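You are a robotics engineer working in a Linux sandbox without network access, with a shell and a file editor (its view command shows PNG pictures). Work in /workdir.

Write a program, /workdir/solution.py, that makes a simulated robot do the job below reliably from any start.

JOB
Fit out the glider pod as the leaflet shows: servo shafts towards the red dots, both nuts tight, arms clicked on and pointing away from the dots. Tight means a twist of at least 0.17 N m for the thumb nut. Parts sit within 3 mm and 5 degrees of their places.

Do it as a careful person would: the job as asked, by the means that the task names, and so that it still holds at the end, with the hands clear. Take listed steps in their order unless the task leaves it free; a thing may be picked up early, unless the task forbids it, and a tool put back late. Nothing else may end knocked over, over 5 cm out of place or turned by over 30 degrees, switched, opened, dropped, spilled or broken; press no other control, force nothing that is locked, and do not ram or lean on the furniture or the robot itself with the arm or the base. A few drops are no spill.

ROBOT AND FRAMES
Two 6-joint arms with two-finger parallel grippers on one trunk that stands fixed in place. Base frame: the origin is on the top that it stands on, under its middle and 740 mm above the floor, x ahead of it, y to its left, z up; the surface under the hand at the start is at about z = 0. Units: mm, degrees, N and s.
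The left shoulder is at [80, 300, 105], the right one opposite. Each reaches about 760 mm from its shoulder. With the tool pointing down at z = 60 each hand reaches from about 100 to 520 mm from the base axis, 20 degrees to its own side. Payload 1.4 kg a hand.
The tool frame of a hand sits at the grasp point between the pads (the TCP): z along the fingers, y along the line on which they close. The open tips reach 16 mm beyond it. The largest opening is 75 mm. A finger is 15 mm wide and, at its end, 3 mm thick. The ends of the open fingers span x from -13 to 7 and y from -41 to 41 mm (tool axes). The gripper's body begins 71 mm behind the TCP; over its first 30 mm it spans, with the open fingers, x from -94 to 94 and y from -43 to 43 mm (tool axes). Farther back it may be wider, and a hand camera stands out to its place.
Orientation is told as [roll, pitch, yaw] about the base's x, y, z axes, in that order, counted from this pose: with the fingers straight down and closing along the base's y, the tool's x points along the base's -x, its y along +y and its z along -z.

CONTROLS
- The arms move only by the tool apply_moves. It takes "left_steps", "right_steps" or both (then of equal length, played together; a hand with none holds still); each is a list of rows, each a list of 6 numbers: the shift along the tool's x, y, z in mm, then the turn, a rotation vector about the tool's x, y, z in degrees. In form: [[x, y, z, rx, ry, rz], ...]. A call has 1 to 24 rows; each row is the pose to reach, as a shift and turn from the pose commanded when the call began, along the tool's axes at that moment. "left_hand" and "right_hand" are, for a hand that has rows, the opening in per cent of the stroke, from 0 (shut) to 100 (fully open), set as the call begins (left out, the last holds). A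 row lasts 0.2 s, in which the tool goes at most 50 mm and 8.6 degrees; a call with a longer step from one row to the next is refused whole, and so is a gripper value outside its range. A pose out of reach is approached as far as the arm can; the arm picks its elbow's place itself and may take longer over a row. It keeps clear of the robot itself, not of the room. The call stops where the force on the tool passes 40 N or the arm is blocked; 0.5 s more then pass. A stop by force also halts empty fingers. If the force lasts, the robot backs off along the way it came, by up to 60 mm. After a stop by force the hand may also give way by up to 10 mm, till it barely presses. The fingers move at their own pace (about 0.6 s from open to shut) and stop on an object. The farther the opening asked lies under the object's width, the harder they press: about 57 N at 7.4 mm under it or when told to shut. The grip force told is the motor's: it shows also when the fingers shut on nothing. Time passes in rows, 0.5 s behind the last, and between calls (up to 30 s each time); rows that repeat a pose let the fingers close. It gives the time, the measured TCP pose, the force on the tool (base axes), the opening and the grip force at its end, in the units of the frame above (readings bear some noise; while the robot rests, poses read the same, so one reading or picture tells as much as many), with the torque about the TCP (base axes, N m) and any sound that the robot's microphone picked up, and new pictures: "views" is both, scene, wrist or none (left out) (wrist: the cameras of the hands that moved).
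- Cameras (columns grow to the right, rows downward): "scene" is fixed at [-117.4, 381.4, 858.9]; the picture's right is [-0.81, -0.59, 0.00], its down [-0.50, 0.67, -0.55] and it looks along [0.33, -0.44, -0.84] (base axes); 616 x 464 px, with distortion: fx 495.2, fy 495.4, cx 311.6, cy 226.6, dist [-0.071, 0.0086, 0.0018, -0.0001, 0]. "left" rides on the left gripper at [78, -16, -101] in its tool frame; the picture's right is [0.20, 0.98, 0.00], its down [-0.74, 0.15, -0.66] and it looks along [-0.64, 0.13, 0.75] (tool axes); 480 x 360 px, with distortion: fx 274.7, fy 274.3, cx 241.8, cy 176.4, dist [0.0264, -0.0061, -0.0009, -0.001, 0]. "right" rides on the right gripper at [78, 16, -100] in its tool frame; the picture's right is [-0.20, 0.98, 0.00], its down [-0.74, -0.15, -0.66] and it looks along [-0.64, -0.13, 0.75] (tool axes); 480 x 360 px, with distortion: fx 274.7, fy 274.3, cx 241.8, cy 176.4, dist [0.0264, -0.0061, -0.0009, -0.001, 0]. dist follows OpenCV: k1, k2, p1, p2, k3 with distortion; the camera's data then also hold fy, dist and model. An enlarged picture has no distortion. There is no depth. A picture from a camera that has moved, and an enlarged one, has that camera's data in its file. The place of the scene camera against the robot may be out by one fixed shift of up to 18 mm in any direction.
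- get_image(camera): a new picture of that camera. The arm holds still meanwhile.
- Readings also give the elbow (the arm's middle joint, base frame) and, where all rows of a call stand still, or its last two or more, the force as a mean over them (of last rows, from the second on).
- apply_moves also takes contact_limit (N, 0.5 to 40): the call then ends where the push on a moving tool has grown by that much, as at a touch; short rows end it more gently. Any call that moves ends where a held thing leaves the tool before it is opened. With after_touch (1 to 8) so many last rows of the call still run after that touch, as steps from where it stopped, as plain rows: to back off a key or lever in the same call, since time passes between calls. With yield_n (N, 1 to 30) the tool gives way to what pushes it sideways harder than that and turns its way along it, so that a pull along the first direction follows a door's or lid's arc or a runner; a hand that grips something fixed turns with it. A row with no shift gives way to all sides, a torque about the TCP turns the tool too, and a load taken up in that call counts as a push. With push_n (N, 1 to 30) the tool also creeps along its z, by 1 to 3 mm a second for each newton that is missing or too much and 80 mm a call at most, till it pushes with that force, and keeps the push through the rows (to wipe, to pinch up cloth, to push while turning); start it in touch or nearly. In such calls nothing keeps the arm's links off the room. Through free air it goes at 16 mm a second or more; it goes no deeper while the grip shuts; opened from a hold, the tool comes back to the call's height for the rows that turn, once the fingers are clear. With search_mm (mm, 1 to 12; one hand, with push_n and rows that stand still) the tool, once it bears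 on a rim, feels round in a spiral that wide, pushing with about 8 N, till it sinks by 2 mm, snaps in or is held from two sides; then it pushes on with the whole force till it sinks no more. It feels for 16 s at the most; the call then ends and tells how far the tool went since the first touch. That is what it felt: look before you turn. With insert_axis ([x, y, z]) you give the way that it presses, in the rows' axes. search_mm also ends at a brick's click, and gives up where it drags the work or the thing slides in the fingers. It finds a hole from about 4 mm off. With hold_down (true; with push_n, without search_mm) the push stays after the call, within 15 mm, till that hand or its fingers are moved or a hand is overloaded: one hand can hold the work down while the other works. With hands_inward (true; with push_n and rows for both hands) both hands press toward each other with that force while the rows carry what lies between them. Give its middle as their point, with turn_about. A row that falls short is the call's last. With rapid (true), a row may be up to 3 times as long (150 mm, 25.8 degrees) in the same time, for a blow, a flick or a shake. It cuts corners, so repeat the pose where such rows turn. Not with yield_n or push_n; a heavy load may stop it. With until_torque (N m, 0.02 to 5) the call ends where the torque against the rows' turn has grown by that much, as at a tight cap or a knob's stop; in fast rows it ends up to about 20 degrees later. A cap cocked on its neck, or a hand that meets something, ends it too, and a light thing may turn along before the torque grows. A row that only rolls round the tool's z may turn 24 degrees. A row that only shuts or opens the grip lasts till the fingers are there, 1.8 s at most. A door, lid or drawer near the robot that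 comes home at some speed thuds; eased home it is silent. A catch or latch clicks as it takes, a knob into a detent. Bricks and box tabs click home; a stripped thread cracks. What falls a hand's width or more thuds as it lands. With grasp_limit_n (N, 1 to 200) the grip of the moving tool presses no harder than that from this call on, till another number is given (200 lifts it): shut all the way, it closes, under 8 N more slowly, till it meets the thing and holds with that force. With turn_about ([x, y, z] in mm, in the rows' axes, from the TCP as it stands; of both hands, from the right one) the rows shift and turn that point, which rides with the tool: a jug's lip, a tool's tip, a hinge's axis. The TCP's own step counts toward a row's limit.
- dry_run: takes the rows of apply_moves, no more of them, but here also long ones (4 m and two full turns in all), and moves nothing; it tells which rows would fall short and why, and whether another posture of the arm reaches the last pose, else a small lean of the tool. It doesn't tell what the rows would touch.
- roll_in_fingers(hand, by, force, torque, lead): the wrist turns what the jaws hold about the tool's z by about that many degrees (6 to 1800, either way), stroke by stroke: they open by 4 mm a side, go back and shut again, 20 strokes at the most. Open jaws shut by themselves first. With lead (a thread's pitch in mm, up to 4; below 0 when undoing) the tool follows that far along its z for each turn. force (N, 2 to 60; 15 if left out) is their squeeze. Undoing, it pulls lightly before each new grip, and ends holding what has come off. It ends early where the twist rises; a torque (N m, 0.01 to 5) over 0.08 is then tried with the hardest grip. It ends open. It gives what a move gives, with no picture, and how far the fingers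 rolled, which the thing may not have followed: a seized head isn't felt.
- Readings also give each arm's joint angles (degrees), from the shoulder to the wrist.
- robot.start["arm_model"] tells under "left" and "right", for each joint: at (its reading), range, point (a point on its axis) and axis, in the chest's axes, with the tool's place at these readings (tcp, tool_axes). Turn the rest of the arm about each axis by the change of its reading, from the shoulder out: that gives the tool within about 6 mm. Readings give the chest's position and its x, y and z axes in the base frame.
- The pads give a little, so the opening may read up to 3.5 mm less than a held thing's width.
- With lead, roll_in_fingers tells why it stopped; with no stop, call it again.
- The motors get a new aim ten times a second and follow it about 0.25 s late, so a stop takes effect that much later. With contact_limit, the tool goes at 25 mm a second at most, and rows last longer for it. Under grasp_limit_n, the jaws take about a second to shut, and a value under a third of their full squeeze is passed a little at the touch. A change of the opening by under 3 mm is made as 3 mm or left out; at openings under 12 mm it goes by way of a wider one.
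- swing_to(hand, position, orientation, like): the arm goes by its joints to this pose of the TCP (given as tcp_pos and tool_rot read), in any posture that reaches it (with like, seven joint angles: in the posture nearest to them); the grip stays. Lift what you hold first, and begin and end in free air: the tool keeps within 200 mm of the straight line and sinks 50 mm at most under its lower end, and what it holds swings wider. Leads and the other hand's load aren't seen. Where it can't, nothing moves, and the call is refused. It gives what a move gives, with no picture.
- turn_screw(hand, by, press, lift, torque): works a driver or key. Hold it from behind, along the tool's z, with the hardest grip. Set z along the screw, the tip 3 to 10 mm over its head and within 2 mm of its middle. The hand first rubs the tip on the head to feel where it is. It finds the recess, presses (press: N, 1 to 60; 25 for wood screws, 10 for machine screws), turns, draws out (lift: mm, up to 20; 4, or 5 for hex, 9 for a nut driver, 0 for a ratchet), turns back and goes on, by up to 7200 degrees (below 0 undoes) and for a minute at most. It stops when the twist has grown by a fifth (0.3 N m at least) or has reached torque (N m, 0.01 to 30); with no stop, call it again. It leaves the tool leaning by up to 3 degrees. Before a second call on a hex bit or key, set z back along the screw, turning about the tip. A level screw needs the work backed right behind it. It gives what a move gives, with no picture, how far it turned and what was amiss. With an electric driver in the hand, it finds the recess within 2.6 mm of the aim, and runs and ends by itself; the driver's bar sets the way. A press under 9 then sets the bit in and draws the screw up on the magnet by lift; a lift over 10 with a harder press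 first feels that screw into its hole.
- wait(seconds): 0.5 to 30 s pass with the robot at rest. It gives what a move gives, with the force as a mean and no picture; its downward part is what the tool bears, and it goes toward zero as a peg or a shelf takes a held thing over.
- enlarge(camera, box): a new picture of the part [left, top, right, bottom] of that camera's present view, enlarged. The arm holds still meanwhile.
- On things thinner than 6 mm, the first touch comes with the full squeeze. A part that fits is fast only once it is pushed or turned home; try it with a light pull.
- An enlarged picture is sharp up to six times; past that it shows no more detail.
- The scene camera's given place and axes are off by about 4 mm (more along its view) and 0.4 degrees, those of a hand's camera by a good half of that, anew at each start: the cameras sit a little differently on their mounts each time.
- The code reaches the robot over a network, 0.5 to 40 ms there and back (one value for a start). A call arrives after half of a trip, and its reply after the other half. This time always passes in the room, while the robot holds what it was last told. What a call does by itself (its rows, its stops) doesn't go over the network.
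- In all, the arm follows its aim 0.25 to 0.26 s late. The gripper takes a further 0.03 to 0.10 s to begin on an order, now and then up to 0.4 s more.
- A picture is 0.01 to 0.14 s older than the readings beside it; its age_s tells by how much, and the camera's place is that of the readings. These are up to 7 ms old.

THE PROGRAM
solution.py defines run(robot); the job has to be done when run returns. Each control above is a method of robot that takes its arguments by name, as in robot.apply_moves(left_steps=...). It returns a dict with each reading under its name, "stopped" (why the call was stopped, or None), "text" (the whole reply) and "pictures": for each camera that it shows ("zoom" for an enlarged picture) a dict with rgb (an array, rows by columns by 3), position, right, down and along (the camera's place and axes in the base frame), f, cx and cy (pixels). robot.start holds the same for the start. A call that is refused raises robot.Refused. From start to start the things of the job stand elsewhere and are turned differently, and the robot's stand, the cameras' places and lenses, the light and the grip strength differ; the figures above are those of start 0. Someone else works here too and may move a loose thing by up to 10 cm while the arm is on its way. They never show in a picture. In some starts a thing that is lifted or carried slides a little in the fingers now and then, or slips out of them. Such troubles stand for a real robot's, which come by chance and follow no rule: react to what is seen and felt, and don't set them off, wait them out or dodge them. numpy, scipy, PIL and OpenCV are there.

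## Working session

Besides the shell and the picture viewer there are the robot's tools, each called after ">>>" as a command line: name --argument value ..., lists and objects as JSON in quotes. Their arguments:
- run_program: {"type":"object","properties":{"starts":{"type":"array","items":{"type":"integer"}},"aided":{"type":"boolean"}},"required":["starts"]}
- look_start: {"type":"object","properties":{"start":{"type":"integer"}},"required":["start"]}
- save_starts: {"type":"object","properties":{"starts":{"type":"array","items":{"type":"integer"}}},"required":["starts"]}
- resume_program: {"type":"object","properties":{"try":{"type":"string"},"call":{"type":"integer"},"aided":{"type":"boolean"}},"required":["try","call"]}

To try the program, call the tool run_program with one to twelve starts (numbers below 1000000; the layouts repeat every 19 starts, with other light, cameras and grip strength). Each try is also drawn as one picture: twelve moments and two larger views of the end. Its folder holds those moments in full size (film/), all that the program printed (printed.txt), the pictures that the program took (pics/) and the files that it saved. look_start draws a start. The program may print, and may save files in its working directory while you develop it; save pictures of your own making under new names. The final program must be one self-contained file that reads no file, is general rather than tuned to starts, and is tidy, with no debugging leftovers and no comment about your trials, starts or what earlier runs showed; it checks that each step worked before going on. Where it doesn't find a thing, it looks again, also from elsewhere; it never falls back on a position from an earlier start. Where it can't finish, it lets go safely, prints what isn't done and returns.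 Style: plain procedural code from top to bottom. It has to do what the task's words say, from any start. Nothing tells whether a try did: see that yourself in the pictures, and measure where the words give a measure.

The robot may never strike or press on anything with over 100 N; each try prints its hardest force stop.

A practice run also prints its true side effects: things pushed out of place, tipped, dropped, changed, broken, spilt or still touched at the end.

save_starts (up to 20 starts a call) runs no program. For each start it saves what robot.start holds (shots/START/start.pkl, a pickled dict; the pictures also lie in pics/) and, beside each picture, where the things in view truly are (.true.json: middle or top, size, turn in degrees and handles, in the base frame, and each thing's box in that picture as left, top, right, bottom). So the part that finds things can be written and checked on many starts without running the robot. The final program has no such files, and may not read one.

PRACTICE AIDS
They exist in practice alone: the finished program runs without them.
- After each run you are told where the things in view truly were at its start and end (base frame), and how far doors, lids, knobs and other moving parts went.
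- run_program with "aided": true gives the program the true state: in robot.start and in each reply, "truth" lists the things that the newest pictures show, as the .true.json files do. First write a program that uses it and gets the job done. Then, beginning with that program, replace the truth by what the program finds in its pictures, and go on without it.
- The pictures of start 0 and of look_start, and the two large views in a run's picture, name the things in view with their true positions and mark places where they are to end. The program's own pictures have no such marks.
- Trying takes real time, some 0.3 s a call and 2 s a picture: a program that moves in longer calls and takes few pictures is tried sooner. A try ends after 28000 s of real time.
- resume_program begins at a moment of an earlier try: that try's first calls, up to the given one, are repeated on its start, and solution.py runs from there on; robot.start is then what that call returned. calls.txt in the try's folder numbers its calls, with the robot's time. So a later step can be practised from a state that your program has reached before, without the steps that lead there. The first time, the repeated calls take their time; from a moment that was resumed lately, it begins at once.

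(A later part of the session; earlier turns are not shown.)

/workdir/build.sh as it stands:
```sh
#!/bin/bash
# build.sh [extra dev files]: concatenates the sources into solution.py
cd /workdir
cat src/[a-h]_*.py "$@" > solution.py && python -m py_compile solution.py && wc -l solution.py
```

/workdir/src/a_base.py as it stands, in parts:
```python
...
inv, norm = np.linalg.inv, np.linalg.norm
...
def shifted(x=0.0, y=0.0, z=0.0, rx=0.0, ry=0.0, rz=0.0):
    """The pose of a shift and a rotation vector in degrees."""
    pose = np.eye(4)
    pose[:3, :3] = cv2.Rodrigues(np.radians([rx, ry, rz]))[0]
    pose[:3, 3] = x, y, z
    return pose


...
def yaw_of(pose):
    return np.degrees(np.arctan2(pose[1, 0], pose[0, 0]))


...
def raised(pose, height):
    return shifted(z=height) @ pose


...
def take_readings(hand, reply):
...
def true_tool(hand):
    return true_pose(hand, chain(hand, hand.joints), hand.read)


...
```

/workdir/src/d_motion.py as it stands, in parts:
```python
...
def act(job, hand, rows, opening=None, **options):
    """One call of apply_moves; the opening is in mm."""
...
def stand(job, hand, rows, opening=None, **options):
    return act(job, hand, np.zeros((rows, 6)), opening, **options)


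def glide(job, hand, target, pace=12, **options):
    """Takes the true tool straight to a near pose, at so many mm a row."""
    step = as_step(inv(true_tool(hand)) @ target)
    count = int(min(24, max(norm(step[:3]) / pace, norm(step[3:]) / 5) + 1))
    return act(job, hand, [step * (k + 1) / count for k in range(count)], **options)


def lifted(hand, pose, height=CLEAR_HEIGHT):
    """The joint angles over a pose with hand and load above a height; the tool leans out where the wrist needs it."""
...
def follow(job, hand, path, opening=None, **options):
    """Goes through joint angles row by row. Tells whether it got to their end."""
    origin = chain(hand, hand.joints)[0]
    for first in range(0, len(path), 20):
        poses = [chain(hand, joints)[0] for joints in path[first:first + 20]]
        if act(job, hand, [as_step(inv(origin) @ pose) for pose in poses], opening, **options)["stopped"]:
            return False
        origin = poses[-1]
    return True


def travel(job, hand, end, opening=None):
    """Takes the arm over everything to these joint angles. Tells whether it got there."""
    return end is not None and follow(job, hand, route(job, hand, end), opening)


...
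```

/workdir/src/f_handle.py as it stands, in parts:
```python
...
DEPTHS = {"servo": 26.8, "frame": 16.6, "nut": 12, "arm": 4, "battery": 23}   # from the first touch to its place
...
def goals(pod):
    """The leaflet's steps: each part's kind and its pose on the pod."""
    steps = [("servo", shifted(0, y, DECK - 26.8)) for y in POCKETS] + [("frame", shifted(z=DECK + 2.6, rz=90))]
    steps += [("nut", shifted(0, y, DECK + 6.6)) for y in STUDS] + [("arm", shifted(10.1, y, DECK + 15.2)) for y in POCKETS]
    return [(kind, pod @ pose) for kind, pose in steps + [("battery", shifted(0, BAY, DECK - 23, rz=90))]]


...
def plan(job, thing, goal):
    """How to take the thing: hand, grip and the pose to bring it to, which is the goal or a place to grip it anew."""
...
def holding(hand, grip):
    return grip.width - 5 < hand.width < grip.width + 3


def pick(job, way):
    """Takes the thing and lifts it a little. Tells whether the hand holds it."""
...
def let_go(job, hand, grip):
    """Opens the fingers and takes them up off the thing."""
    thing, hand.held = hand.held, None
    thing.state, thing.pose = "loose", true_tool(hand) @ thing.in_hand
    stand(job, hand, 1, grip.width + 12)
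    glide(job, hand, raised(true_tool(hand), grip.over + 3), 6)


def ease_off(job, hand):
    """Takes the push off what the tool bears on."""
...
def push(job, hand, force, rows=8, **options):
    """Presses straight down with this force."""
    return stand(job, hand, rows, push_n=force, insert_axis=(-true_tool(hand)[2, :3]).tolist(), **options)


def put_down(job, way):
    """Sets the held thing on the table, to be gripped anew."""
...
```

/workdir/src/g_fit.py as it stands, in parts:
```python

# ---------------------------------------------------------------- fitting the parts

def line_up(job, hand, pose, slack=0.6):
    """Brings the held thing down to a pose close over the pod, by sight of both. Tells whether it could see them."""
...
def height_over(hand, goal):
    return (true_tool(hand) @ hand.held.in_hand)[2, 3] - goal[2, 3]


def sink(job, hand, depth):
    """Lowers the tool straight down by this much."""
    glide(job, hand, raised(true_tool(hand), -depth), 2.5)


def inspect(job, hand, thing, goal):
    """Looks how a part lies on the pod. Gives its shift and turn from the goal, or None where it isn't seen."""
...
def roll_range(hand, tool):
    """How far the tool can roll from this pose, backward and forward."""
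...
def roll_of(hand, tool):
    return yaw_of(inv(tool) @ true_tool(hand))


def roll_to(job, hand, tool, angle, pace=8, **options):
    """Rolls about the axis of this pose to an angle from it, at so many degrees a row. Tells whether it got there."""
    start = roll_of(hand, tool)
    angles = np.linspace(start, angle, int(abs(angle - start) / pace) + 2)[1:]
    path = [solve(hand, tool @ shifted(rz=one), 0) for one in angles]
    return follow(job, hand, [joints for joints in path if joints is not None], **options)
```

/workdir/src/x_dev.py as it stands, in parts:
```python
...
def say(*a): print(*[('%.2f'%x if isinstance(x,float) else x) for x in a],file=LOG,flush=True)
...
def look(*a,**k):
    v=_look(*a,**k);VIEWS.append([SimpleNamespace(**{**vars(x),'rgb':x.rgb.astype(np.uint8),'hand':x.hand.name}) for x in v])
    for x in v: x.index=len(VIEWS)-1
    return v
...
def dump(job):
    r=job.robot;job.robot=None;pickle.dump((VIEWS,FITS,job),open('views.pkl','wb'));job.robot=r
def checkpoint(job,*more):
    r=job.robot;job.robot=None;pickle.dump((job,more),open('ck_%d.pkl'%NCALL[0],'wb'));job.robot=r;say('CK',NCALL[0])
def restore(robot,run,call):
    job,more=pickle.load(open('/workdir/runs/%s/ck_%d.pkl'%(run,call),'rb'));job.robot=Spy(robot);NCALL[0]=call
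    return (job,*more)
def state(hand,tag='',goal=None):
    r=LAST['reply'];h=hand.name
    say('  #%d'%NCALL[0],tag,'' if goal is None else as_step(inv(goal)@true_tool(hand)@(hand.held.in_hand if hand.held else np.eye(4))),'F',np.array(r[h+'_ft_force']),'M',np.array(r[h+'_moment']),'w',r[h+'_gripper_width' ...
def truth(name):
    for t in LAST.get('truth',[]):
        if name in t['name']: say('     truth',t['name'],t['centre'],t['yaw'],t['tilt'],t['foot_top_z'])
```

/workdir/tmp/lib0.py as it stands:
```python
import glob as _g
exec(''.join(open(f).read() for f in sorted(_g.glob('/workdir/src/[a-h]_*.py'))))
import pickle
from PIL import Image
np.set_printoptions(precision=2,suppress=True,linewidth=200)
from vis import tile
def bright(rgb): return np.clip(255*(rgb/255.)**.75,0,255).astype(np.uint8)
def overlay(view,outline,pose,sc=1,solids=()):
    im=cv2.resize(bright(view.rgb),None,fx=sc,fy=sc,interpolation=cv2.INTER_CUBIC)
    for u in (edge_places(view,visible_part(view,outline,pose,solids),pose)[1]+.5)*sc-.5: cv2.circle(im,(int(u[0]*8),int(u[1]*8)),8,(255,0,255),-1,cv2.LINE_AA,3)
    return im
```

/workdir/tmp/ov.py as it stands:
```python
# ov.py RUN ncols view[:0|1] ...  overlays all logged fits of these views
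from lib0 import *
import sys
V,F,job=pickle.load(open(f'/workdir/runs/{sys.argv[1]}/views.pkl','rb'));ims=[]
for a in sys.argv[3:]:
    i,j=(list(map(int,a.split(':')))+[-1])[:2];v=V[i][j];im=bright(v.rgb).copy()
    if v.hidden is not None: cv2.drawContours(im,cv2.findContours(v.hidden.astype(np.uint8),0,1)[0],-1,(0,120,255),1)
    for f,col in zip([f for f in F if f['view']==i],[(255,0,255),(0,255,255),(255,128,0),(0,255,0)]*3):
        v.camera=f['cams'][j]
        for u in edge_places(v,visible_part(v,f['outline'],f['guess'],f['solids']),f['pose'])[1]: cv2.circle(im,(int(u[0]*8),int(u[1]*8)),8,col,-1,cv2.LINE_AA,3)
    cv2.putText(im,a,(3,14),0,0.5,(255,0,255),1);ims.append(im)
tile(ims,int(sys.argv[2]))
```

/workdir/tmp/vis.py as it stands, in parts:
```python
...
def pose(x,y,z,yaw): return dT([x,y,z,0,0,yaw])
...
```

```bash
cd /workdir; d=$(ls -d runs/* | tail -1); echo $d; cat $d/log.txt | grep -v "483\|^    v"; cat $d/printed.txt | tail
```

```text
runs/016_start1
  #443 step [ -0.16   0.14  -0.83  -0.21  -0.24 -70.44] F [-1.9 -1.6 -0.2] M [-0.01  0.02  0.05] w 23.60 12.80 t 684.00
  #444 step [ -0.2   -0.07  -0.82  -0.18  -0.46 -60.24] F [ 0.6 -0.1  0.5] M [-0.01  0.1   0.09] w 23.60 12.90 t 684.90
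  #445 step [ -0.69  -0.1   -0.7   -0.21  -0.09 -50.15] F [3.5 3.9 1.6] M [-0.09 -0.08  0.03] w 23.60 13.10 t 686.10
  #446 step [ -0.35  -0.03  -0.56  -0.14  -0.28 -40.65] F [-3.8 -5.2 -0.4] M [ 0.03 -0.04  0.11] w 23.60 12.60 t 687.00
  #447 step [ -0.62   0.17  -0.8   -0.15  -0.35 -30.75] F [5.2 3.5 1.5] M [0.05 0.11 0.16] w 23.60 12.50 t 687.90
  #448 step [ -0.54  -0.12  -0.61  -0.14  -0.13 -21.25] F [-0.3 -1.3  0.3] M [0.   0.13 0.11] w 23.90 13.50 t 688.80
  #449 step [  0.03  -0.46  -0.39  -0.37  -0.43 -10.64] F [ 0.4 -0.1  0. ] M [-0.02 -0.01  0.11] w 24.30 10.80 t 690.20
  #450 step [-0.33 -0.51 -0.39 -0.29 -0.48 -0.64] F [2.2 2.7 1. ] M [0.07 0.06 0.04] w 23.90 10.10 t 691.20
  #451 step [-1.55 -0.17 -0.37 -0.36 -0.53  9.46] F [1.6 0.1 1.1] M [-0.02  0.    0.08] w 23.60 9.50 t 692.60
  #452 step [-1.97 -1.38 -0.18 -0.29 -0.44 18.77] F [4.  2.3 2.3] M [-0.17 -0.05  0.11] w 23.90 11.90 t 693.50
  #453 step [-0.51 -1.14 -0.07 -0.18 -0.36 29.08] F [-1.5 -1.1 -0.4] M [-0.07  0.    0.15] w 24.30 14.50 t 694.50
  #454 step [-0.23 -0.12  0.35 -0.33 -0.32 39.48] F [-1.3 -2.   0.2] M [0.08 0.   0.12] w 23.90 11.40 t 695.50
  #455 step [-0.91 -1.33  0.22 -0.27 -0.38 48.88] F [ 1.8 -0.2  1.7] M [ 0.1  -0.02  0.12] w 23.60 9.80 t 696.40
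  #456 step [-0.02 -0.87  0.3  -0.22 -0.08 59.18] F [4.6 3.  1.7] M [-0.1  -0.02  0.17] w 23.90 13.70 t 697.30
  #457 step [ 0.57  0.39  0.74 -0.02  0.04 69.07] F [1.2 0.5 0. ] M [ 0.11 -0.07  0.15] w 24.30 13.70 t 698.20
  #458 step [-0.07 -0.19  0.61 -0.48 -0.11 79.88] F [2.6 1.  1.8] M [0.07 0.   0.03] w 23.60 10.20 t 699.10
     truth thumb nut [285.0, -90.0, 69.0] 101.00 0 [62.0, 75.0]
nut [-0.05 -0.07 -0.58  0.03 -0.01 -0.  ]
  #464 back [  0.46   1.59   1.39  -0.55   0.05 -79.89] F [4.7 3.3 1. ] M [-0.04 -0.02  0.01] w 33.40 0.10 t 706.90
  #466 step [ -1.22   1.97   0.97  -0.13  -0.4  -70.28] F [4.6 3.8 1.3] M [0.   0.14 0.11] w 23.90 12.50 t 709.70
  #467 step [ -1.89   2.66   1.28  -0.3   -0.56 -60.79] F [-2.2 -2.2 -0.3] M [ 0.   -0.05  0.09] w 23.60 8.90 t 710.60
  #468 step [ -3.24   3.27   0.93  -0.58  -0.95 -51.19] F [-1.6 -1.4  0.9] M [0.01 0.09 0.11] w 23.60 10.00 t 711.50
  #469 step [ -5.59   3.82   1.    -0.45  -1.69 -40.49] F [2.7 4.5 2.4] M [-0.06  0.   -0.01] w 23.20 8.00 t 712.50
  #470 step [ -7.45   3.74   0.87  -0.47  -1.91 -31.1 ] F [-0.6 -0.1 -0.3] M [0.03 0.03 0.07] w 22.00 11.50 t 713.90
  #471 apply_moves STOP stopped in row 2 (right hand): the held thing left the tool; the commanded pose is now the measured one stopped in row 2 (right hand): the held thing left the tool; the commanded pose is now the measured one
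  #471 step [-18.52   6.02   1.57  -0.93  -4.65 -20.1 ] F [ 0.   0.2 -1.3] M [ 0.04  0.   -0.01] w 0.00 24.40 t 716.00
  #472 step [-17.65   5.85   1.54  -1.08  -4.45 -10.43] F [-3.2 -2.6 -1.1] M [-0.04 -0.07  0.05] w 0.00 24.80 t 716.90
  #473 step [-18.3    4.13   1.24  -1.3   -4.52  -0.36] F [3.9 3.9 1.7] M [-0.01  0.04  0.07] w 0.00 23.80 t 717.80
  #474 step [-18.44   4.25   1.56  -1.71  -4.2    9.53] F [ 0.   0.7 -0.3] M [-0.01 -0.06  0.07] w 0.00 24.30 t 718.70
  #475 step [-18.62   3.66   1.88  -2.08  -4.3   19.72] F [0.5 1.3 0.8] M [ 0.01 -0.06  0.04] w 0.00 24.70 t 719.70
  #476 step [-18.22   4.06   2.32  -2.47  -3.79  29.95] F [-2.4 -0.7 -2.5] M [-0.04 -0.06  0.03] w 0.00 24.00 t 720.60
  #477 step [-17.81   3.65   3.1   -2.64  -3.33  39.59] F [-2.2 -1.4 -0.2] M [ 0.04 -0.03 -0.02] w 0.00 24.70 t 721.50
  #478 step [-16.43   4.29   2.79  -2.88  -3.15  49.93] F [3.3 2.8 1.2] M [0.02 0.   0.02] w 0.00 23.90 t 722.40
  #479 step [-15.83   4.02   2.99  -3.34  -3.05  59.77] F [3.5 3.2 1.7] M [-0.1   0.01  0.09] w 0.00 24.20 t 723.30
  #480 step [-15.88   5.4    2.93  -3.21  -2.59  69.7 ] F [4.8 3.1 2.2] M [-0.03  0.04  0.03] w 0.00 23.90 t 724.50
  #481 step [-16.35   4.88   2.97  -3.76  -2.36  79.63] F [4.2 3.9 2.4] M [-0.04  0.04 -0.01] w 0.00 24.60 t 725.40
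     truth thumb nut [285.0, -90.0, 69.0] 100.00 0 [62.0, 75.0]
nut [ 0.04 -0.06 -1.12  0.01  0.01  0.  ]
    reply = job.robot.apply_moves(**options)
  File "solution.py", line 1100, in f
    NCALL[0]+=1;rep=getattr(s.r,n)(**k)
                    ~~~~~~~~~~~~~~^^^^^
           ~~~~~~~~~~~~^^
Refused: row 1 steps farther than a row can; nothing moved
```

```bash
cd /workdir && cp runs/015_start1/ck_441.pkl runs/016_start1/ck_464.pkl && python - <<'EOF'
p='/workdir/src/x_dev.py';s=open(p).read()
s=s.replace("NCALL[0]=call\n","NCALL[0]=call\n    if 'left_tcp_pos' in robot.start: [take_readings(h,robot.start) for h in job.hands]\n")
open(p,'w').write(s)
EOF
cat > src/x_exp.py <<'EOF'
def run(robot):
    job,way=restore(robot,'016_start1',464)
    try:
            hand=way.hand;goal=way.pose;thing=way.thing
            tool=raised(goal,-.5)@way.grip.pose
            def see():
                    r=job.robot.get_image(camera='right');truth('nut')
            glide(job,hand,tool@shifted(rz=-80));state(hand,'at',tool)
            stand(job,hand,4,0,grasp_limit_n=200);state(hand,'shut',tool)
            for k in range(24):
                    r=act(job,hand,[(0,0,0,0,0,3)]*3);state(hand,'step',tool)
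                    if k%2: see()
                    if r['stopped'] or LAST['reply']['right_moment'][2]>0.7: break
            see()
            stand(job,hand,1,33);see()
    finally: dump(job)
EOF
./build.sh src/x_dev.py src/x_exp.py
```

```text
1148 solution.py
```

>>> resume_program --try "016_start1" --call 464 --aided true

```text
start 1: the program ran to its end; ended at 737 s after 41 calls; force stops 0; side effects: none; picture: runs/017_start1/film.png
truly, at the start (base frame, mm): standard servo middle [464.0, 234.0, 23.0], turned 32.0 degrees; standard servo middle [395.0, 51.0, 23.0], turned -107.0 degrees; standard servo middle [419.0, 136.0, 23.0], turned -106.0 degrees; clamp frame middle [414.0, -85.0, 18.0], turned -90.0 degrees; receiver battery middle [397.0, 225.0, 15.0], turned 45.0 degrees; servo arm middle [282.0, -243.0, 21.0], turned -90.0 degrees; servo arm middle [334.0, -243.0, 21.0], turned -90.0 degrees; servo arm middle [386.0, -243.0, 21.0], turned -90.0 degrees; thumb nut middle [483.0, -55.0, 7.0], turned 13.0 degrees; thumb nut middle [243.0, -318.0, 7.0], turned -38.0 degrees; top spar middle [394.0, 343.0, 15.0], turned 0.0 degrees; top spar middle [394.0, 374.0, 15.0], turned 0.0 degrees; trailing edge strip middle [394.0, 405.0, 18.0], turned 0.0 degrees; leading edge strip middle [394.0, 436.0, 20.0], turned 0.0 degrees; slotted spar middle [394.0, 467.0, 19.0], turned 0.0 degrees; slotted spar middle [394.0, 498.0, 19.0], turned 0.0 degrees
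truly, at the end (base frame, mm): standard servo middle [285.0, 45.0, 53.0], turned -90.0 degrees; standard servo middle [285.0, 0.0, 53.0], turned -90.0 degrees; standard servo middle [285.0, -45.0, 53.0], turned -90.0 degrees; clamp frame middle [286.0, 0.0, 60.0], turned 90.0 degrees; receiver battery middle [397.0, 225.0, 15.0], turned 45.0 degrees; servo arm middle [282.0, -243.0, 21.0], turned -90.0 degrees; thumb nut middle [285.0, -90.0, 69.0], turned 58.0 degrees; top spar middle [394.0, 374.0, 15.0], turned 0.0 degrees; trailing edge strip middle [394.0, 405.0, 18.0], turned 0.0 degrees; top spar middle [394.0, 343.0, 15.0], turned 0.0 degrees; leading edge strip middle [394.0, 436.0, 20.0], turned 0.0 degrees; slotted spar middle [394.0, 467.0, 19.0], turned 0.0 degrees; slotted spar middle [394.0, 498.0, 19.0], turned 0.0 degrees; glider leaflet middle [620.0, -39.0, 133.0], turned -89.0 degrees; wing joiner rod middle [467.0, 625.0, 24.0], turned -90.0 degrees; locating rod middle [501.0, 625.0, 23.0], turned -90.0 degrees
```

```bash
cd /workdir; d=$(ls -d runs/* | tail -1); echo $d; cat $d/log.txt | grep -v "483.0\|^    v"; cat $d/printed.txt | tail
```

```text
runs/017_start1
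  #465 at [  0.86   0.1    0.62  -0.    -0.28 -79.72] F [1.6 1.2 0.5] M [0.   0.02 0.02] w 33.40 0.10 t 707.60
  #466 shut [  0.04  -0.46   0.51   0.16  -0.41 -79.82] F [-1.4 -0.4 -0.2] M [ 0.01 -0.11  0.05] w 23.60 55.10 t 709.10
  #467 step [ -0.11  -0.14   0.49   0.01  -0.03 -78.23] F [0.7 0.1 0.8] M [-0.1   0.24  0.16] w 23.60 54.60 t 710.20
  #468 step [ -0.14  -0.26   0.41  -0.03   0.11 -75.64] F [2.7 1.7 0. ] M [ 0.16 -0.12  0.19] w 23.60 54.90 t 711.30
     truth thumb nut [285.0, -90.0, 69.0] 97.00 0 [62.0, 75.0]
  #470 step [ -0.18  -0.5    0.53   0.08   0.11 -72.94] F [ 0.9 -0.3  0.1] M [-0.17  0.45  0.21] w 23.60 54.80 t 712.50
  #471 step [ -0.18  -0.48   0.54   0.13   0.03 -70.24] F [ 2.6 -0.1  1.4] M [-0.13  0.47  0.21] w 23.60 54.80 t 713.60
     truth thumb nut [285.0, -90.0, 69.0] 92.00 0 [62.0, 75.0]
  #473 step [ -0.09  -0.75   0.56   0.28   0.26 -67.24] F [-1.4 -1.6 -0.5] M [-0.21  0.39  0.23] w 23.60 54.70 t 714.70
  #474 step [ -0.08  -0.88   0.6    0.14  -0.08 -64.64] F [-0.3 -0.3 -0.3] M [-0.26  0.35  0.3 ] w 23.60 55.40 t 715.90
     truth thumb nut [285.0, -90.0, 69.0] 86.00 0 [62.0, 75.0]
  #476 step [ -0.25  -0.84   0.32   0.04   0.16 -61.44] F [ 1.2  1.2 -0.2] M [-0.18  0.43  0.23] w 23.60 55.00 t 717.00
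  #477 step [ -0.12  -0.84   0.45   0.17   0.03 -58.84] F [-0.7 -0.3  0.2] M [-0.25  0.37  0.28] w 23.60 54.80 t 718.10
     truth thumb nut [285.0, -90.0, 69.0] 83.00 0 [62.0, 75.0]
  #479 step [ -0.24  -0.66   0.41  -0.05   0.07 -55.14] F [0.5 0.5 0.3] M [-0.13  0.08  0.26] w 23.60 54.90 t 719.30
  #480 step [ -0.45  -0.56   0.44   0.18  -0.14 -51.64] F [ 1.5  0.9 -0.8] M [-0.2   0.32  0.22] w 23.60 55.10 t 720.40
     truth thumb nut [285.0, -90.0, 69.0] 83.00 0 [62.0, 75.0]
  #482 step [ -0.42  -0.12   0.39   0.13  -0.2  -48.44] F [-0.2 -1.2  0.6] M [-0.08  0.06  0.19] w 23.20 55.70 t 721.50
  #483 step [ -0.54   0.05   0.45  -0.04  -0.52 -45.44] F [-2.9 -5.3 -0.5] M [0.02 0.17 0.19] w 22.80 55.00 t 722.60
     truth thumb nut [285.0, -90.0, 69.0] 83.00 0 [62.0, 75.0]
  #485 step [ -0.92  -0.27   0.67   0.03  -0.5  -43.24] F [-0.8  0.3  0.2] M [-0.1  0.2  0.2] w 22.80 55.30 t 723.80
  #486 step [ -1.06  -0.25   0.73  -0.09  -0.4  -40.74] F [-0.7 -0.9  0.5] M [0.   0.19 0.33] w 22.80 55.00 t 724.90
     truth thumb nut [285.0, -90.0, 69.0] 81.00 0 [62.0, 75.0]
  #488 step [ -1.15  -0.3    0.66  -0.07  -0.27 -38.04] F [-1.1 -2.   0.5] M [-0.06  0.28  0.34] w 22.80 54.90 t 726.10
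  #489 step [ -1.4   -0.33   0.61   0.03  -0.16 -35.35] F [1.1 0.3 0.8] M [0.06 0.35 0.44] w 22.80 54.80 t 727.20
     truth thumb nut [285.0, -90.0, 69.0] 77.00 0 [62.0, 75.0]
  #491 step [ -1.25  -0.34   0.65   0.12  -0.38 -32.44] F [ 0.7 -1.3  0.9] M [0.01 0.29 0.41] w 22.80 54.80 t 728.30
  #492 step [ -1.33  -0.4    0.6    0.01  -0.22 -29.64] F [ 1.6 -1.  -0.3] M [0.03 0.27 0.44] w 22.80 54.90 t 729.40
     truth thumb nut [285.0, -90.0, 69.0] 72.00 0 [62.0, 75.0]
  #494 step [ -1.4   -0.47   0.66  -0.08  -0.38 -26.85] F [-0.6  0.5  0.2] M [-0.06  0.11  0.49] w 22.80 54.80 t 730.60
  #495 step [ -1.35  -0.54   0.62  -0.09  -0.16 -23.95] F [ 0.1 -0.3 -0.3] M [-0.02  0.13  0.52] w 22.80 55.10 t 731.70
     truth thumb nut [285.0, -90.0, 69.0] 67.00 0 [62.0, 75.0]
  #497 step [ -1.68  -0.44   0.38  -0.11  -0.43 -21.34] F [ 0.5 -0.3 -0.4] M [-0.21 -0.02  0.59] w 22.80 55.70 t 732.90
  #498 step [ -1.91  -0.63   0.32  -0.05  -0.33 -18.44] F [3.1 2.2 1.2] M [0.02 0.33 0.58] w 22.80 55.70 t 734.00
     truth thumb nut [285.0, -90.0, 69.0] 62.00 0 [62.0, 75.0]
  #500 step [ -1.85  -0.71   0.38  -0.03  -0.42 -15.64] F [1.4 0.5 0.4] M [0.06 0.29 0.6 ] w 23.20 54.90 t 735.10
  #501 step [ -1.92  -0.77   0.43  -0.01  -0.5  -13.04] F [1.7 1.6 1.1] M [0.01 0.24 0.65] w 23.20 54.70 t 736.20
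     truth thumb nut [285.0, -90.0, 69.0] 58.00 0 [62.0, 75.0]
     truth thumb nut [285.0, -90.0, 69.0] 58.00 0 [62.0, 75.0]
     truth thumb nut [285.0, -90.0, 69.0] 58.00 0 [62.0, 75.0]
```

```bash
cd /workdir
python - <<'EOF'
import pickle
V,F,job=pickle.load(open('runs/017_start1/views.pkl','rb'))
t=[t for t in job.things if t.kind=='nut' and abs(t.pose[1,3]+90)<10 and t.pose[2,3]>50][0]
t.pose[:2,3]=(job.pod.pose@[0,-90,0,1])[:2];t.pose[2,3]=62.3;t.pose[:3,:3]=job.pod.pose[:3,:3];t.state='fitted'
pickle.dump((job,()),open('runs/017_start1/ck_505.pkl','wb'))
p='/workdir/src/d_motion.py';s=open(p).read()
s=s.replace("range(0, len(path), 20)","range(0, len(path), 24)").replace("path[first:first + 20]","path[first:first + 24]")
open(p,'w').write(s)
EOF
tail -1 runs/017_start1/calls.txt
cat >> src/g_fit.py <<'EOF'


def twist(job, hand, turn):
    """Rolls the tool by a few degrees. Gives the torque against it."""
    return act(job, hand, [(0, 0, 0, 0, 0, turn)] * 4)[hand.name + "_moment"][2]


def screw_down(job, way):
    """Turns the nut that the hand holds on its stud, stroke by stroke. Tells whether it got tight."""
    hand, height = way.hand, height_over(way.hand, way.pose)
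    back, forth = roll_range(hand, raised(way.pose, height / 2) @ way.grip.pose)
    hand.held, way.thing.state, idle = None, "loose", []
    for _ in range(int(3600 / (forth - back)) + 2):
        tool = raised(way.pose, height) @ way.grip.pose
        start = roll_of(hand, tool)
        free = roll_to(job, hand, raised(tool, -1), forth, 7, until_torque=0.15)
        if free:
            idle.append(twist(job, hand, 1))
        while not free and roll_of(hand, tool) < forth and holding(hand, way.grip):
            if twist(job, hand, 3) > np.median(idle or [0.1]) + TIGHT:
                return True
        height = max(0, height - PITCH * (roll_of(hand, tool) - start) / 360)
        stand(job, hand, 1, way.grip.width + 10)
        roll_to(job, hand, tool, back)
        glide(job, hand, tool @ shifted(rz=back))
        stand(job, hand, 1, 0)
    return False
EOF
sed -i 's/^# ---------------------------------------------------------------- fitting the parts$/&\n\nPITCH, TIGHT = 0.8, 0.3   # of the thumb nuts, in mm and N m/' src/g_fit.py
cat > src/x_exp.py <<'EOF'
def fetch(job,kind,goal):
    for _ in range(3):
        ways=[w for w in (plan(job,t,goal) for t in job.things if t.kind==kind and t.state=='loose') if w]
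        way=min(ways,key=lambda w:w.cost)
        say('way',kind,way.hand.name,way.grip.width,way.grip.lean,way.final,way.thing.pose[:3,3],float(yaw_of(way.thing.pose)))
        if not pick(job,way):
            say('pick failed');state(way.hand);continue
        state(way.hand,'picked')
        if way.final: return way
        put_down(job,way)
_twist=twist
def twist(job,hand,turn):
    m=_twist(job,hand,turn);say('   twist',turn,m,hand.width);return m
def run(robot):
    job,=restore(robot,'017_start1',505)
    try:
        glide(job,job.hands[1],raised(true_tool(job.hands[1]),20))
        for kind,goal in goals(job.pod.pose)[5:7]:
            way=fetch(job,kind,goal);hand=way.hand;goal=way.pose;thing=way.thing
            over=raised(goal,DEPTHS[kind]+2)
            travel(job,hand,lifted(hand,over@inv(thing.in_hand)))
            ok=line_up(job,hand,over);say('lined',ok);state(hand,'lined',goal);checkpoint(job,way)
            if not ok: return
            if kind=='nut':
                sink(job,hand,height_over(hand,goal)-1);state(hand,'sunk',goal)
                if height_over(hand,goal)>6:
                    push(job,hand,6,search_mm=3);state(hand,'pushed',goal);ease_off(job,hand)
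                say('tight',screw_down(job,way))
                stand(job,hand,1,36);glide(job,hand,raised(true_tool(hand),20))
            else:
                for k in range(8):
                    sink(job,hand,3);state(hand,'sunk',goal)
                look(job,hand,goal[:3,3]);truth('arm')
                for f in(12,20,30):
                    push(job,hand,f);state(hand,'pushed',goal)
                ease_off(job,hand);state(hand,'eased',goal)
                look(job,hand,goal[:3,3]);truth('arm')
                for k in range(3):
                    sink(job,hand,-3);state(hand,'pull',goal)
                sink(job,hand,6)
                let_go(job,hand,way.grip)
            say('inspect',inspect(job,hand,thing,goal));truth(kind);thing.state='fitted';checkpoint(job)
    finally: dump(job)
EOF
./build.sh src/x_dev.py src/x_exp.py
```

```text
505 737.0 s get_image
1204 solution.py
```

>>> resume_program --try "017_start1" --call 505 --aided true

```text
start 1: the program ran to its end; ended at 1085 s after 229 calls; force stops 0; side effects: none; picture: runs/018_start1/film.png
truly, at the start (base frame, mm): standard servo middle [464.0, 234.0, 23.0], turned 32.0 degrees; standard servo middle [395.0, 51.0, 23.0], turned -107.0 degrees; standard servo middle [419.0, 136.0, 23.0], turned -106.0 degrees; clamp frame middle [414.0, -85.0, 18.0], turned -90.0 degrees; receiver battery middle [397.0, 225.0, 15.0], turned 45.0 degrees; servo arm middle [282.0, -243.0, 21.0], turned -90.0 degrees; servo arm middle [334.0, -243.0, 21.0], turned -90.0 degrees; servo arm middle [386.0, -243.0, 21.0], turned -90.0 degrees; thumb nut middle [483.0, -55.0, 7.0], turned 13.0 degrees; thumb nut middle [243.0, -318.0, 7.0], turned -38.0 degrees; top spar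 middle [394.0, 343.0, 15.0], turned 0.0 degrees; top spar middle [394.0, 374.0, 15.0], turned 0.0 degrees; trailing edge strip middle [394.0, 405.0, 18.0], turned 0.0 degrees; leading edge strip middle [394.0, 436.0, 20.0], turned 0.0 degrees; slotted spar middle [394.0, 467.0, 19.0], turned 0.0 degrees; slotted spar middle [394.0, 498.0, 19.0], turned 0.0 degrees
truly, at the end (base frame, mm): standard servo middle [285.0, 45.0, 53.0], turned -90.0 degrees; standard servo middle [285.0, 0.0, 53.0], turned -90.0 degrees; standard servo middle [285.0, -45.0, 53.0], turned -90.0 degrees; clamp frame middle [286.0, 1.0, 60.0], turned 90.0 degrees; receiver battery middle [397.0, 225.0, 15.0], turned 45.0 degrees; servo arm middle [282.0, -243.0, 21.0], turned -90.0 degrees; servo arm middle [334.0, -243.0, 21.0], turned -90.0 degrees; servo arm middle [285.0, -45.0, 76.0], turned -90.0 degrees; thumb nut middle [285.0, 90.0, 69.0], turned 153.0 degrees; thumb nut middle [285.0, -90.0, 69.0], turned 58.0 degrees; top spar middle [394.0, 374.0, 15.0], turned 0.0 degrees; trailing edge strip middle [394.0, 405.0, 18.0], turned 0.0 degrees; top spar middle [394.0, 343.0, 15.0], turned 0.0 degrees; leading edge strip middle [394.0, 436.0, 20.0], turned 0.0 degrees; slotted spar middle [394.0, 467.0, 19.0], turned 0.0 degrees; slotted spar middle [394.0, 498.0, 19.0], turned 0.0 degrees
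```

```bash
cd /workdir; d=$(ls -d runs/* | tail -1); echo $d; cat $d/log.txt ; cat $d/printed.txt | tail
```

```text
runs/018_start1
way nut right 24 0 False [475.94 -59.61   0.01] 142.46
    v0 find_again sh 0.78 69 [ 0.69  0.9   1.78  0.18 -0.12 -0.  ]
    v1 find_again sh 0.93 82 [ 1.85 -1.83  1.17 -0.26 -0.03  0.  ]
    v2 find_again sh 0.99 87 [-0.19 -0.05  0.4  -0.24 -0.14  0.  ]
    v3 find_held sh 0.75 66 [ 0.01 -0.71 -1.56  0.09  0.54  0.33]
  #525 picked  F [-2.5  0.  -1.5] M [-0.02  0.   -0.01] w 23.60 55.00 t 754.50
    v4 find_again sh 0.89 78 [ 0.47  0.34 -0.26 -0.14 -0.21  0.  ]
way nut left 24 0 True [375.14  14.52   1.7 ] -94.86
    v5 find_again sh 0.86 76 [-0.88 -1.    0.2  -0.19 -0.07 -0.  ]
    v6 find_again sh 0.91 80 [-0.21  0.98 -1.27 -0.09  0.33  0.  ]
    v7 find_held sh 0.61 54 [-0.29  0.31  0.21 -0.27  0.22 -0.01]
  #550 picked  F [0.3 0.3 1.1] M [ 0.01 -0.02  0.02] w 23.60 55.20 t 785.50
    v8 find_held sh 0.64 56 [-0.07  0.02 -0.01  0.19  0.71 -0.04]
    v8 relocate sh 0.87 415 [-0.47  0.61 -0.58  0.42  0.6  -0.09]
    v9 find_held sh 0.66 58 [ 0.03  0.   -0.02 -0.   -0.05 -0.  ]
    v9 relocate sh 0.86 403 [-0.17  0.23 -0.16  0.01  0.07 -0.01]
    v10 find_held sh 0.69 61 [ 0.38 -0.11 -0.47  0.1   0.2  -0.02]
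    v10 relocate sh 0.88 407 [ 0.05  0.07  0.19  0.01 -0.02 -0.01]
lined True
  #563 lined [ 0.11 -0.34 16.77 -0.19  0.14  0.12] F [-1.   1.4 -0.4] M [ 0.05 -0.07  0.03] w 23.60 55.20 t 794.50
CK 563
  #564 sunk [-0.32 -0.24  4.45 -0.2   0.13  0.22] F [ 1.6 -2.8  3.6] M [ 0.14 -0.03 -0.03] w 23.60 55.10 t 796.50
   twist 1 0.06 23.60
   twist 1 0.04 22.80
   twist 1 0.02 23.60
   twist 1 0.04 22.80
   twist 1 0.06 23.60
   twist 1 0.07 22.80
   twist 1 0.04 23.60
   twist 1 -0.02 22.80
   twist 1 0.03 23.60
   twist 1 0.05 23.20
   twist 1 -0.02 23.20
   twist 1 0.04 23.60
   twist 1 0.02 22.80
   twist 1 0.09 23.60
  #649 apply_moves STOP stopped in row 4 (left hand): the torque grew by the amount asked; the commanded pose is now the measured one stopped in row 4 (left hand): the torque grew by the amount asked; the commanded pose is now the measured one
   twist 3 0.23 22.80
   twist 3 0.19 22.80
   twist 3 0.21 22.80
   twist 3 0.24 22.80
   twist 3 0.23 22.80
   twist 3 0.41 22.80
tight True
    v11 relocate sh 0.96 321 [ 1.11 -0.8   0.23 -0.01 -0.36  0.08]
    v11 inspect sh 0.81 47 [-0.15 -0.23 -0.46 -0.25 -1.05  0.  ]
inspect [-0.15 -0.23 -0.46 -0.25 -1.05  0.  ]
     truth thumb nut [285.0, 90.0, 69.0] 153.00 0 [62.0, 75.0]
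CK 660
way arm right 11.60 0 True [ 381.22 -244.93   16.89] -2.11
    v12 find_again sh 0.95 95 [-0.12  2.04  1.55  0.14  0.23  0.04]
    v13 find_again sh 0.95 95 [-0.05  0.16 -0.76  0.3   0.45  0.22]
    v14 find_held sh 0.79 79 [ 0.26 -0.19  1.22  0.05  2.63  0.51]
  #676 picked  F [ 0.8 -0.7 -0.6] M [ 0.03 -0.01  0.04] w 11.40 54.70 t 1039.60
    v15 find_held sh 0.72 72 [ 0.14 -0.05 -1.23  0.11 -2.37  0.34]
    v15 relocate sh 0.81 410 [ 0.44  0.27 -0.4  -0.01 -0.33  0.01]
    v16 find_held sh 0.72 72 [-0.36 -0.12  1.66  0.07  2.32 -0.06]
    v16 relocate sh 0.79 399 [-0.93 -1.12  0.1  -0.    0.02  0.26]
    v17 find_held sh 0.69 69 [-0.15  0.    0.28  0.04  0.07 -0.14]
    v17 relocate sh 0.79 400 [ 0.13  0.38 -0.18 -0.06  0.06 -0.06]
    v18 find_held sh 0.66 66 [-0.02 -0.06 -0.31  0.03 -0.79  0.22]
    v18 relocate sh 0.80 406 [ 0.45  0.24  0.05  0.1  -0.06 -0.11]
    v19 find_held sh 0.66 66 [ 0.04  0.    0.46  0.06  1.32 -0.23]
    v19 relocate sh 0.80 402 [ 0.28  0.17  0.06 -0.09 -0.02  0.  ]
    v20 find_held sh 0.68 68 [ 0.23  0.1  -0.31  0.01  0.29  0.03]
    v20 relocate sh 0.80 401 [ 0.06  0.31 -0.02  0.04 -0.05 -0.07]
lined True
  #701 lined [ 0.43 -0.11  6.46 -0.11  0.37  0.05] F [ 1.4  1.8 -0.6] M [-0.01  0.01  0.01] w 11.40 54.60 t 1053.70
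CK 701
  #702 sunk [-0.02  1.01  4.15 -0.01  0.26  0.05] F [ 1.   0.5 -0.4] M [-0.01  0.    0.05] w 11.40 54.70 t 1054.70
  #703 sunk [ 0.1   1.08  1.35 -0.01  0.26 -0.05] F [1.3 0.4 0.6] M [-0.04  0.02  0.01] w 11.40 55.10 t 1055.70
  #704 sunk [-0.71  0.01 -0.73 -0.21  0.35  0.04] F [ 0.  -0.1  1.6] M [-0.06 -0.02  0.01] w 11.40 54.80 t 1056.60
  #705 sunk [-0.65  0.03 -0.83 -0.11  0.16  0.05] F [1.6 2.4 4.5] M [-0.08 -0.01  0.01] w 11.40 55.20 t 1057.50
  #706 sunk [-0.7   0.09 -1.03  0.09 -0.03  0.05] F [1.9 1.6 5.1] M [-0.07 -0.01  0.07] w 11.40 55.30 t 1058.40
  #707 sunk [-0.64  0.25 -1.13  0.3  -0.22  0.07] F [2.1 0.7 5.1] M [-0.09  0.    0.02] w 11.40 55.00 t 1059.40
  #708 sunk [-0.06  0.24 -1.24  0.6  -0.51 -0.01] F [1.2 1.1 6. ] M [-0.05  0.    0.  ] w 11.40 54.90 t 1060.30
  #709 sunk [-0.13  0.37 -1.74  0.7  -0.61 -0.01] F [2.7 1.1 9.1] M [-0.09  0.01 -0.05] w 11.40 55.40 t 1061.20
     truth servo arm [282.0, -243.0, 21.0] -90.00 0 [16.0, 26.0]
     truth servo arm [334.0, -243.0, 21.0] -90.00 0 [16.0, 26.0]
     truth servo arm [284.0, -45.0, 76.0] -90.00 5 [70.0, 82.0]
  #713 apply_moves   heard: snap
  #713 pushed [-0.74  0.57 -3.16  1.1  -0.89  0.02] F [ 1.3  0.  12.7] M [-0.15  0.02  0.  ] w 11.40 55.00 t 1064.40
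  #714 pushed [-1.11  0.82 -3.89  2.   -1.36  0.07] F [ 2.1  0.9 19.5] M [-0.29  0.08  0.03] w 11.40 55.30 t 1066.50
  #715 pushed [-1.77 -0.17 -6.57  2.81 -2.13  0.04] F [ 0.2 -3.  27.2] M [-0.39  0.09 -0.02] w 11.40 55.20 t 1068.60
  #722 eased [-0.81  0.59 -2.67  1.19 -0.39  0.01] F [-3.4 -4.7  2.6] M [0.05 0.02 0.01] w 11.40 55.30 t 1076.50
     truth servo arm [282.0, -243.0, 21.0] -90.00 0 [16.0, 26.0]
     truth servo arm [334.0, -243.0, 21.0] -90.00 0 [16.0, 26.0]
     truth servo arm [284.0, -45.0, 75.0] -89.00 4 [69.0, 81.0]
  #726 pull [-0.67  0.62 -2.48  0.58  0.18 -0.03] F [-3.3 -3.1  1.2] M [0.06 0.05 0.  ] w 11.40 54.50 t 1078.50
  #727 pull [-0.87  0.55 -2.08  0.59  0.18 -0.03] F [-0.6 -2.1  1.6] M [0.09 0.03 0.03] w 11.40 55.00 t 1079.40
  #728 pull [-1.03  0.51 -1.97  0.49  0.08 -0.03] F [-2.7 -3.7 -1.8] M [0.11 0.05 0.03] w 11.40 55.40 t 1080.30
    v23 relocate sh 0.80 406 [-0.22 -0.14  0.18  0.18 -0.04  0.12]
    v23 inspect sh 0.86 86 [-0.41  0.4  -0.73  0.15  1.03  0.82]
inspect [-0.41  0.4  -0.73  0.15  1.03  0.82]
     truth servo arm [282.0, -243.0, 21.0] -90.00 0 [16.0, 26.0]
     truth servo arm [334.0, -243.0, 21.0] -90.00 0 [16.0, 26.0]
     truth servo arm [285.0, -45.0, 76.0] -90.00 0 [71.0, 81.0]
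CK 734
```

```bash
cd /workdir/tmp; python ov.py 018_start1 3 13:1 14:1 15:1 16:1 21:1 23:1
```

```text
(no output)
```

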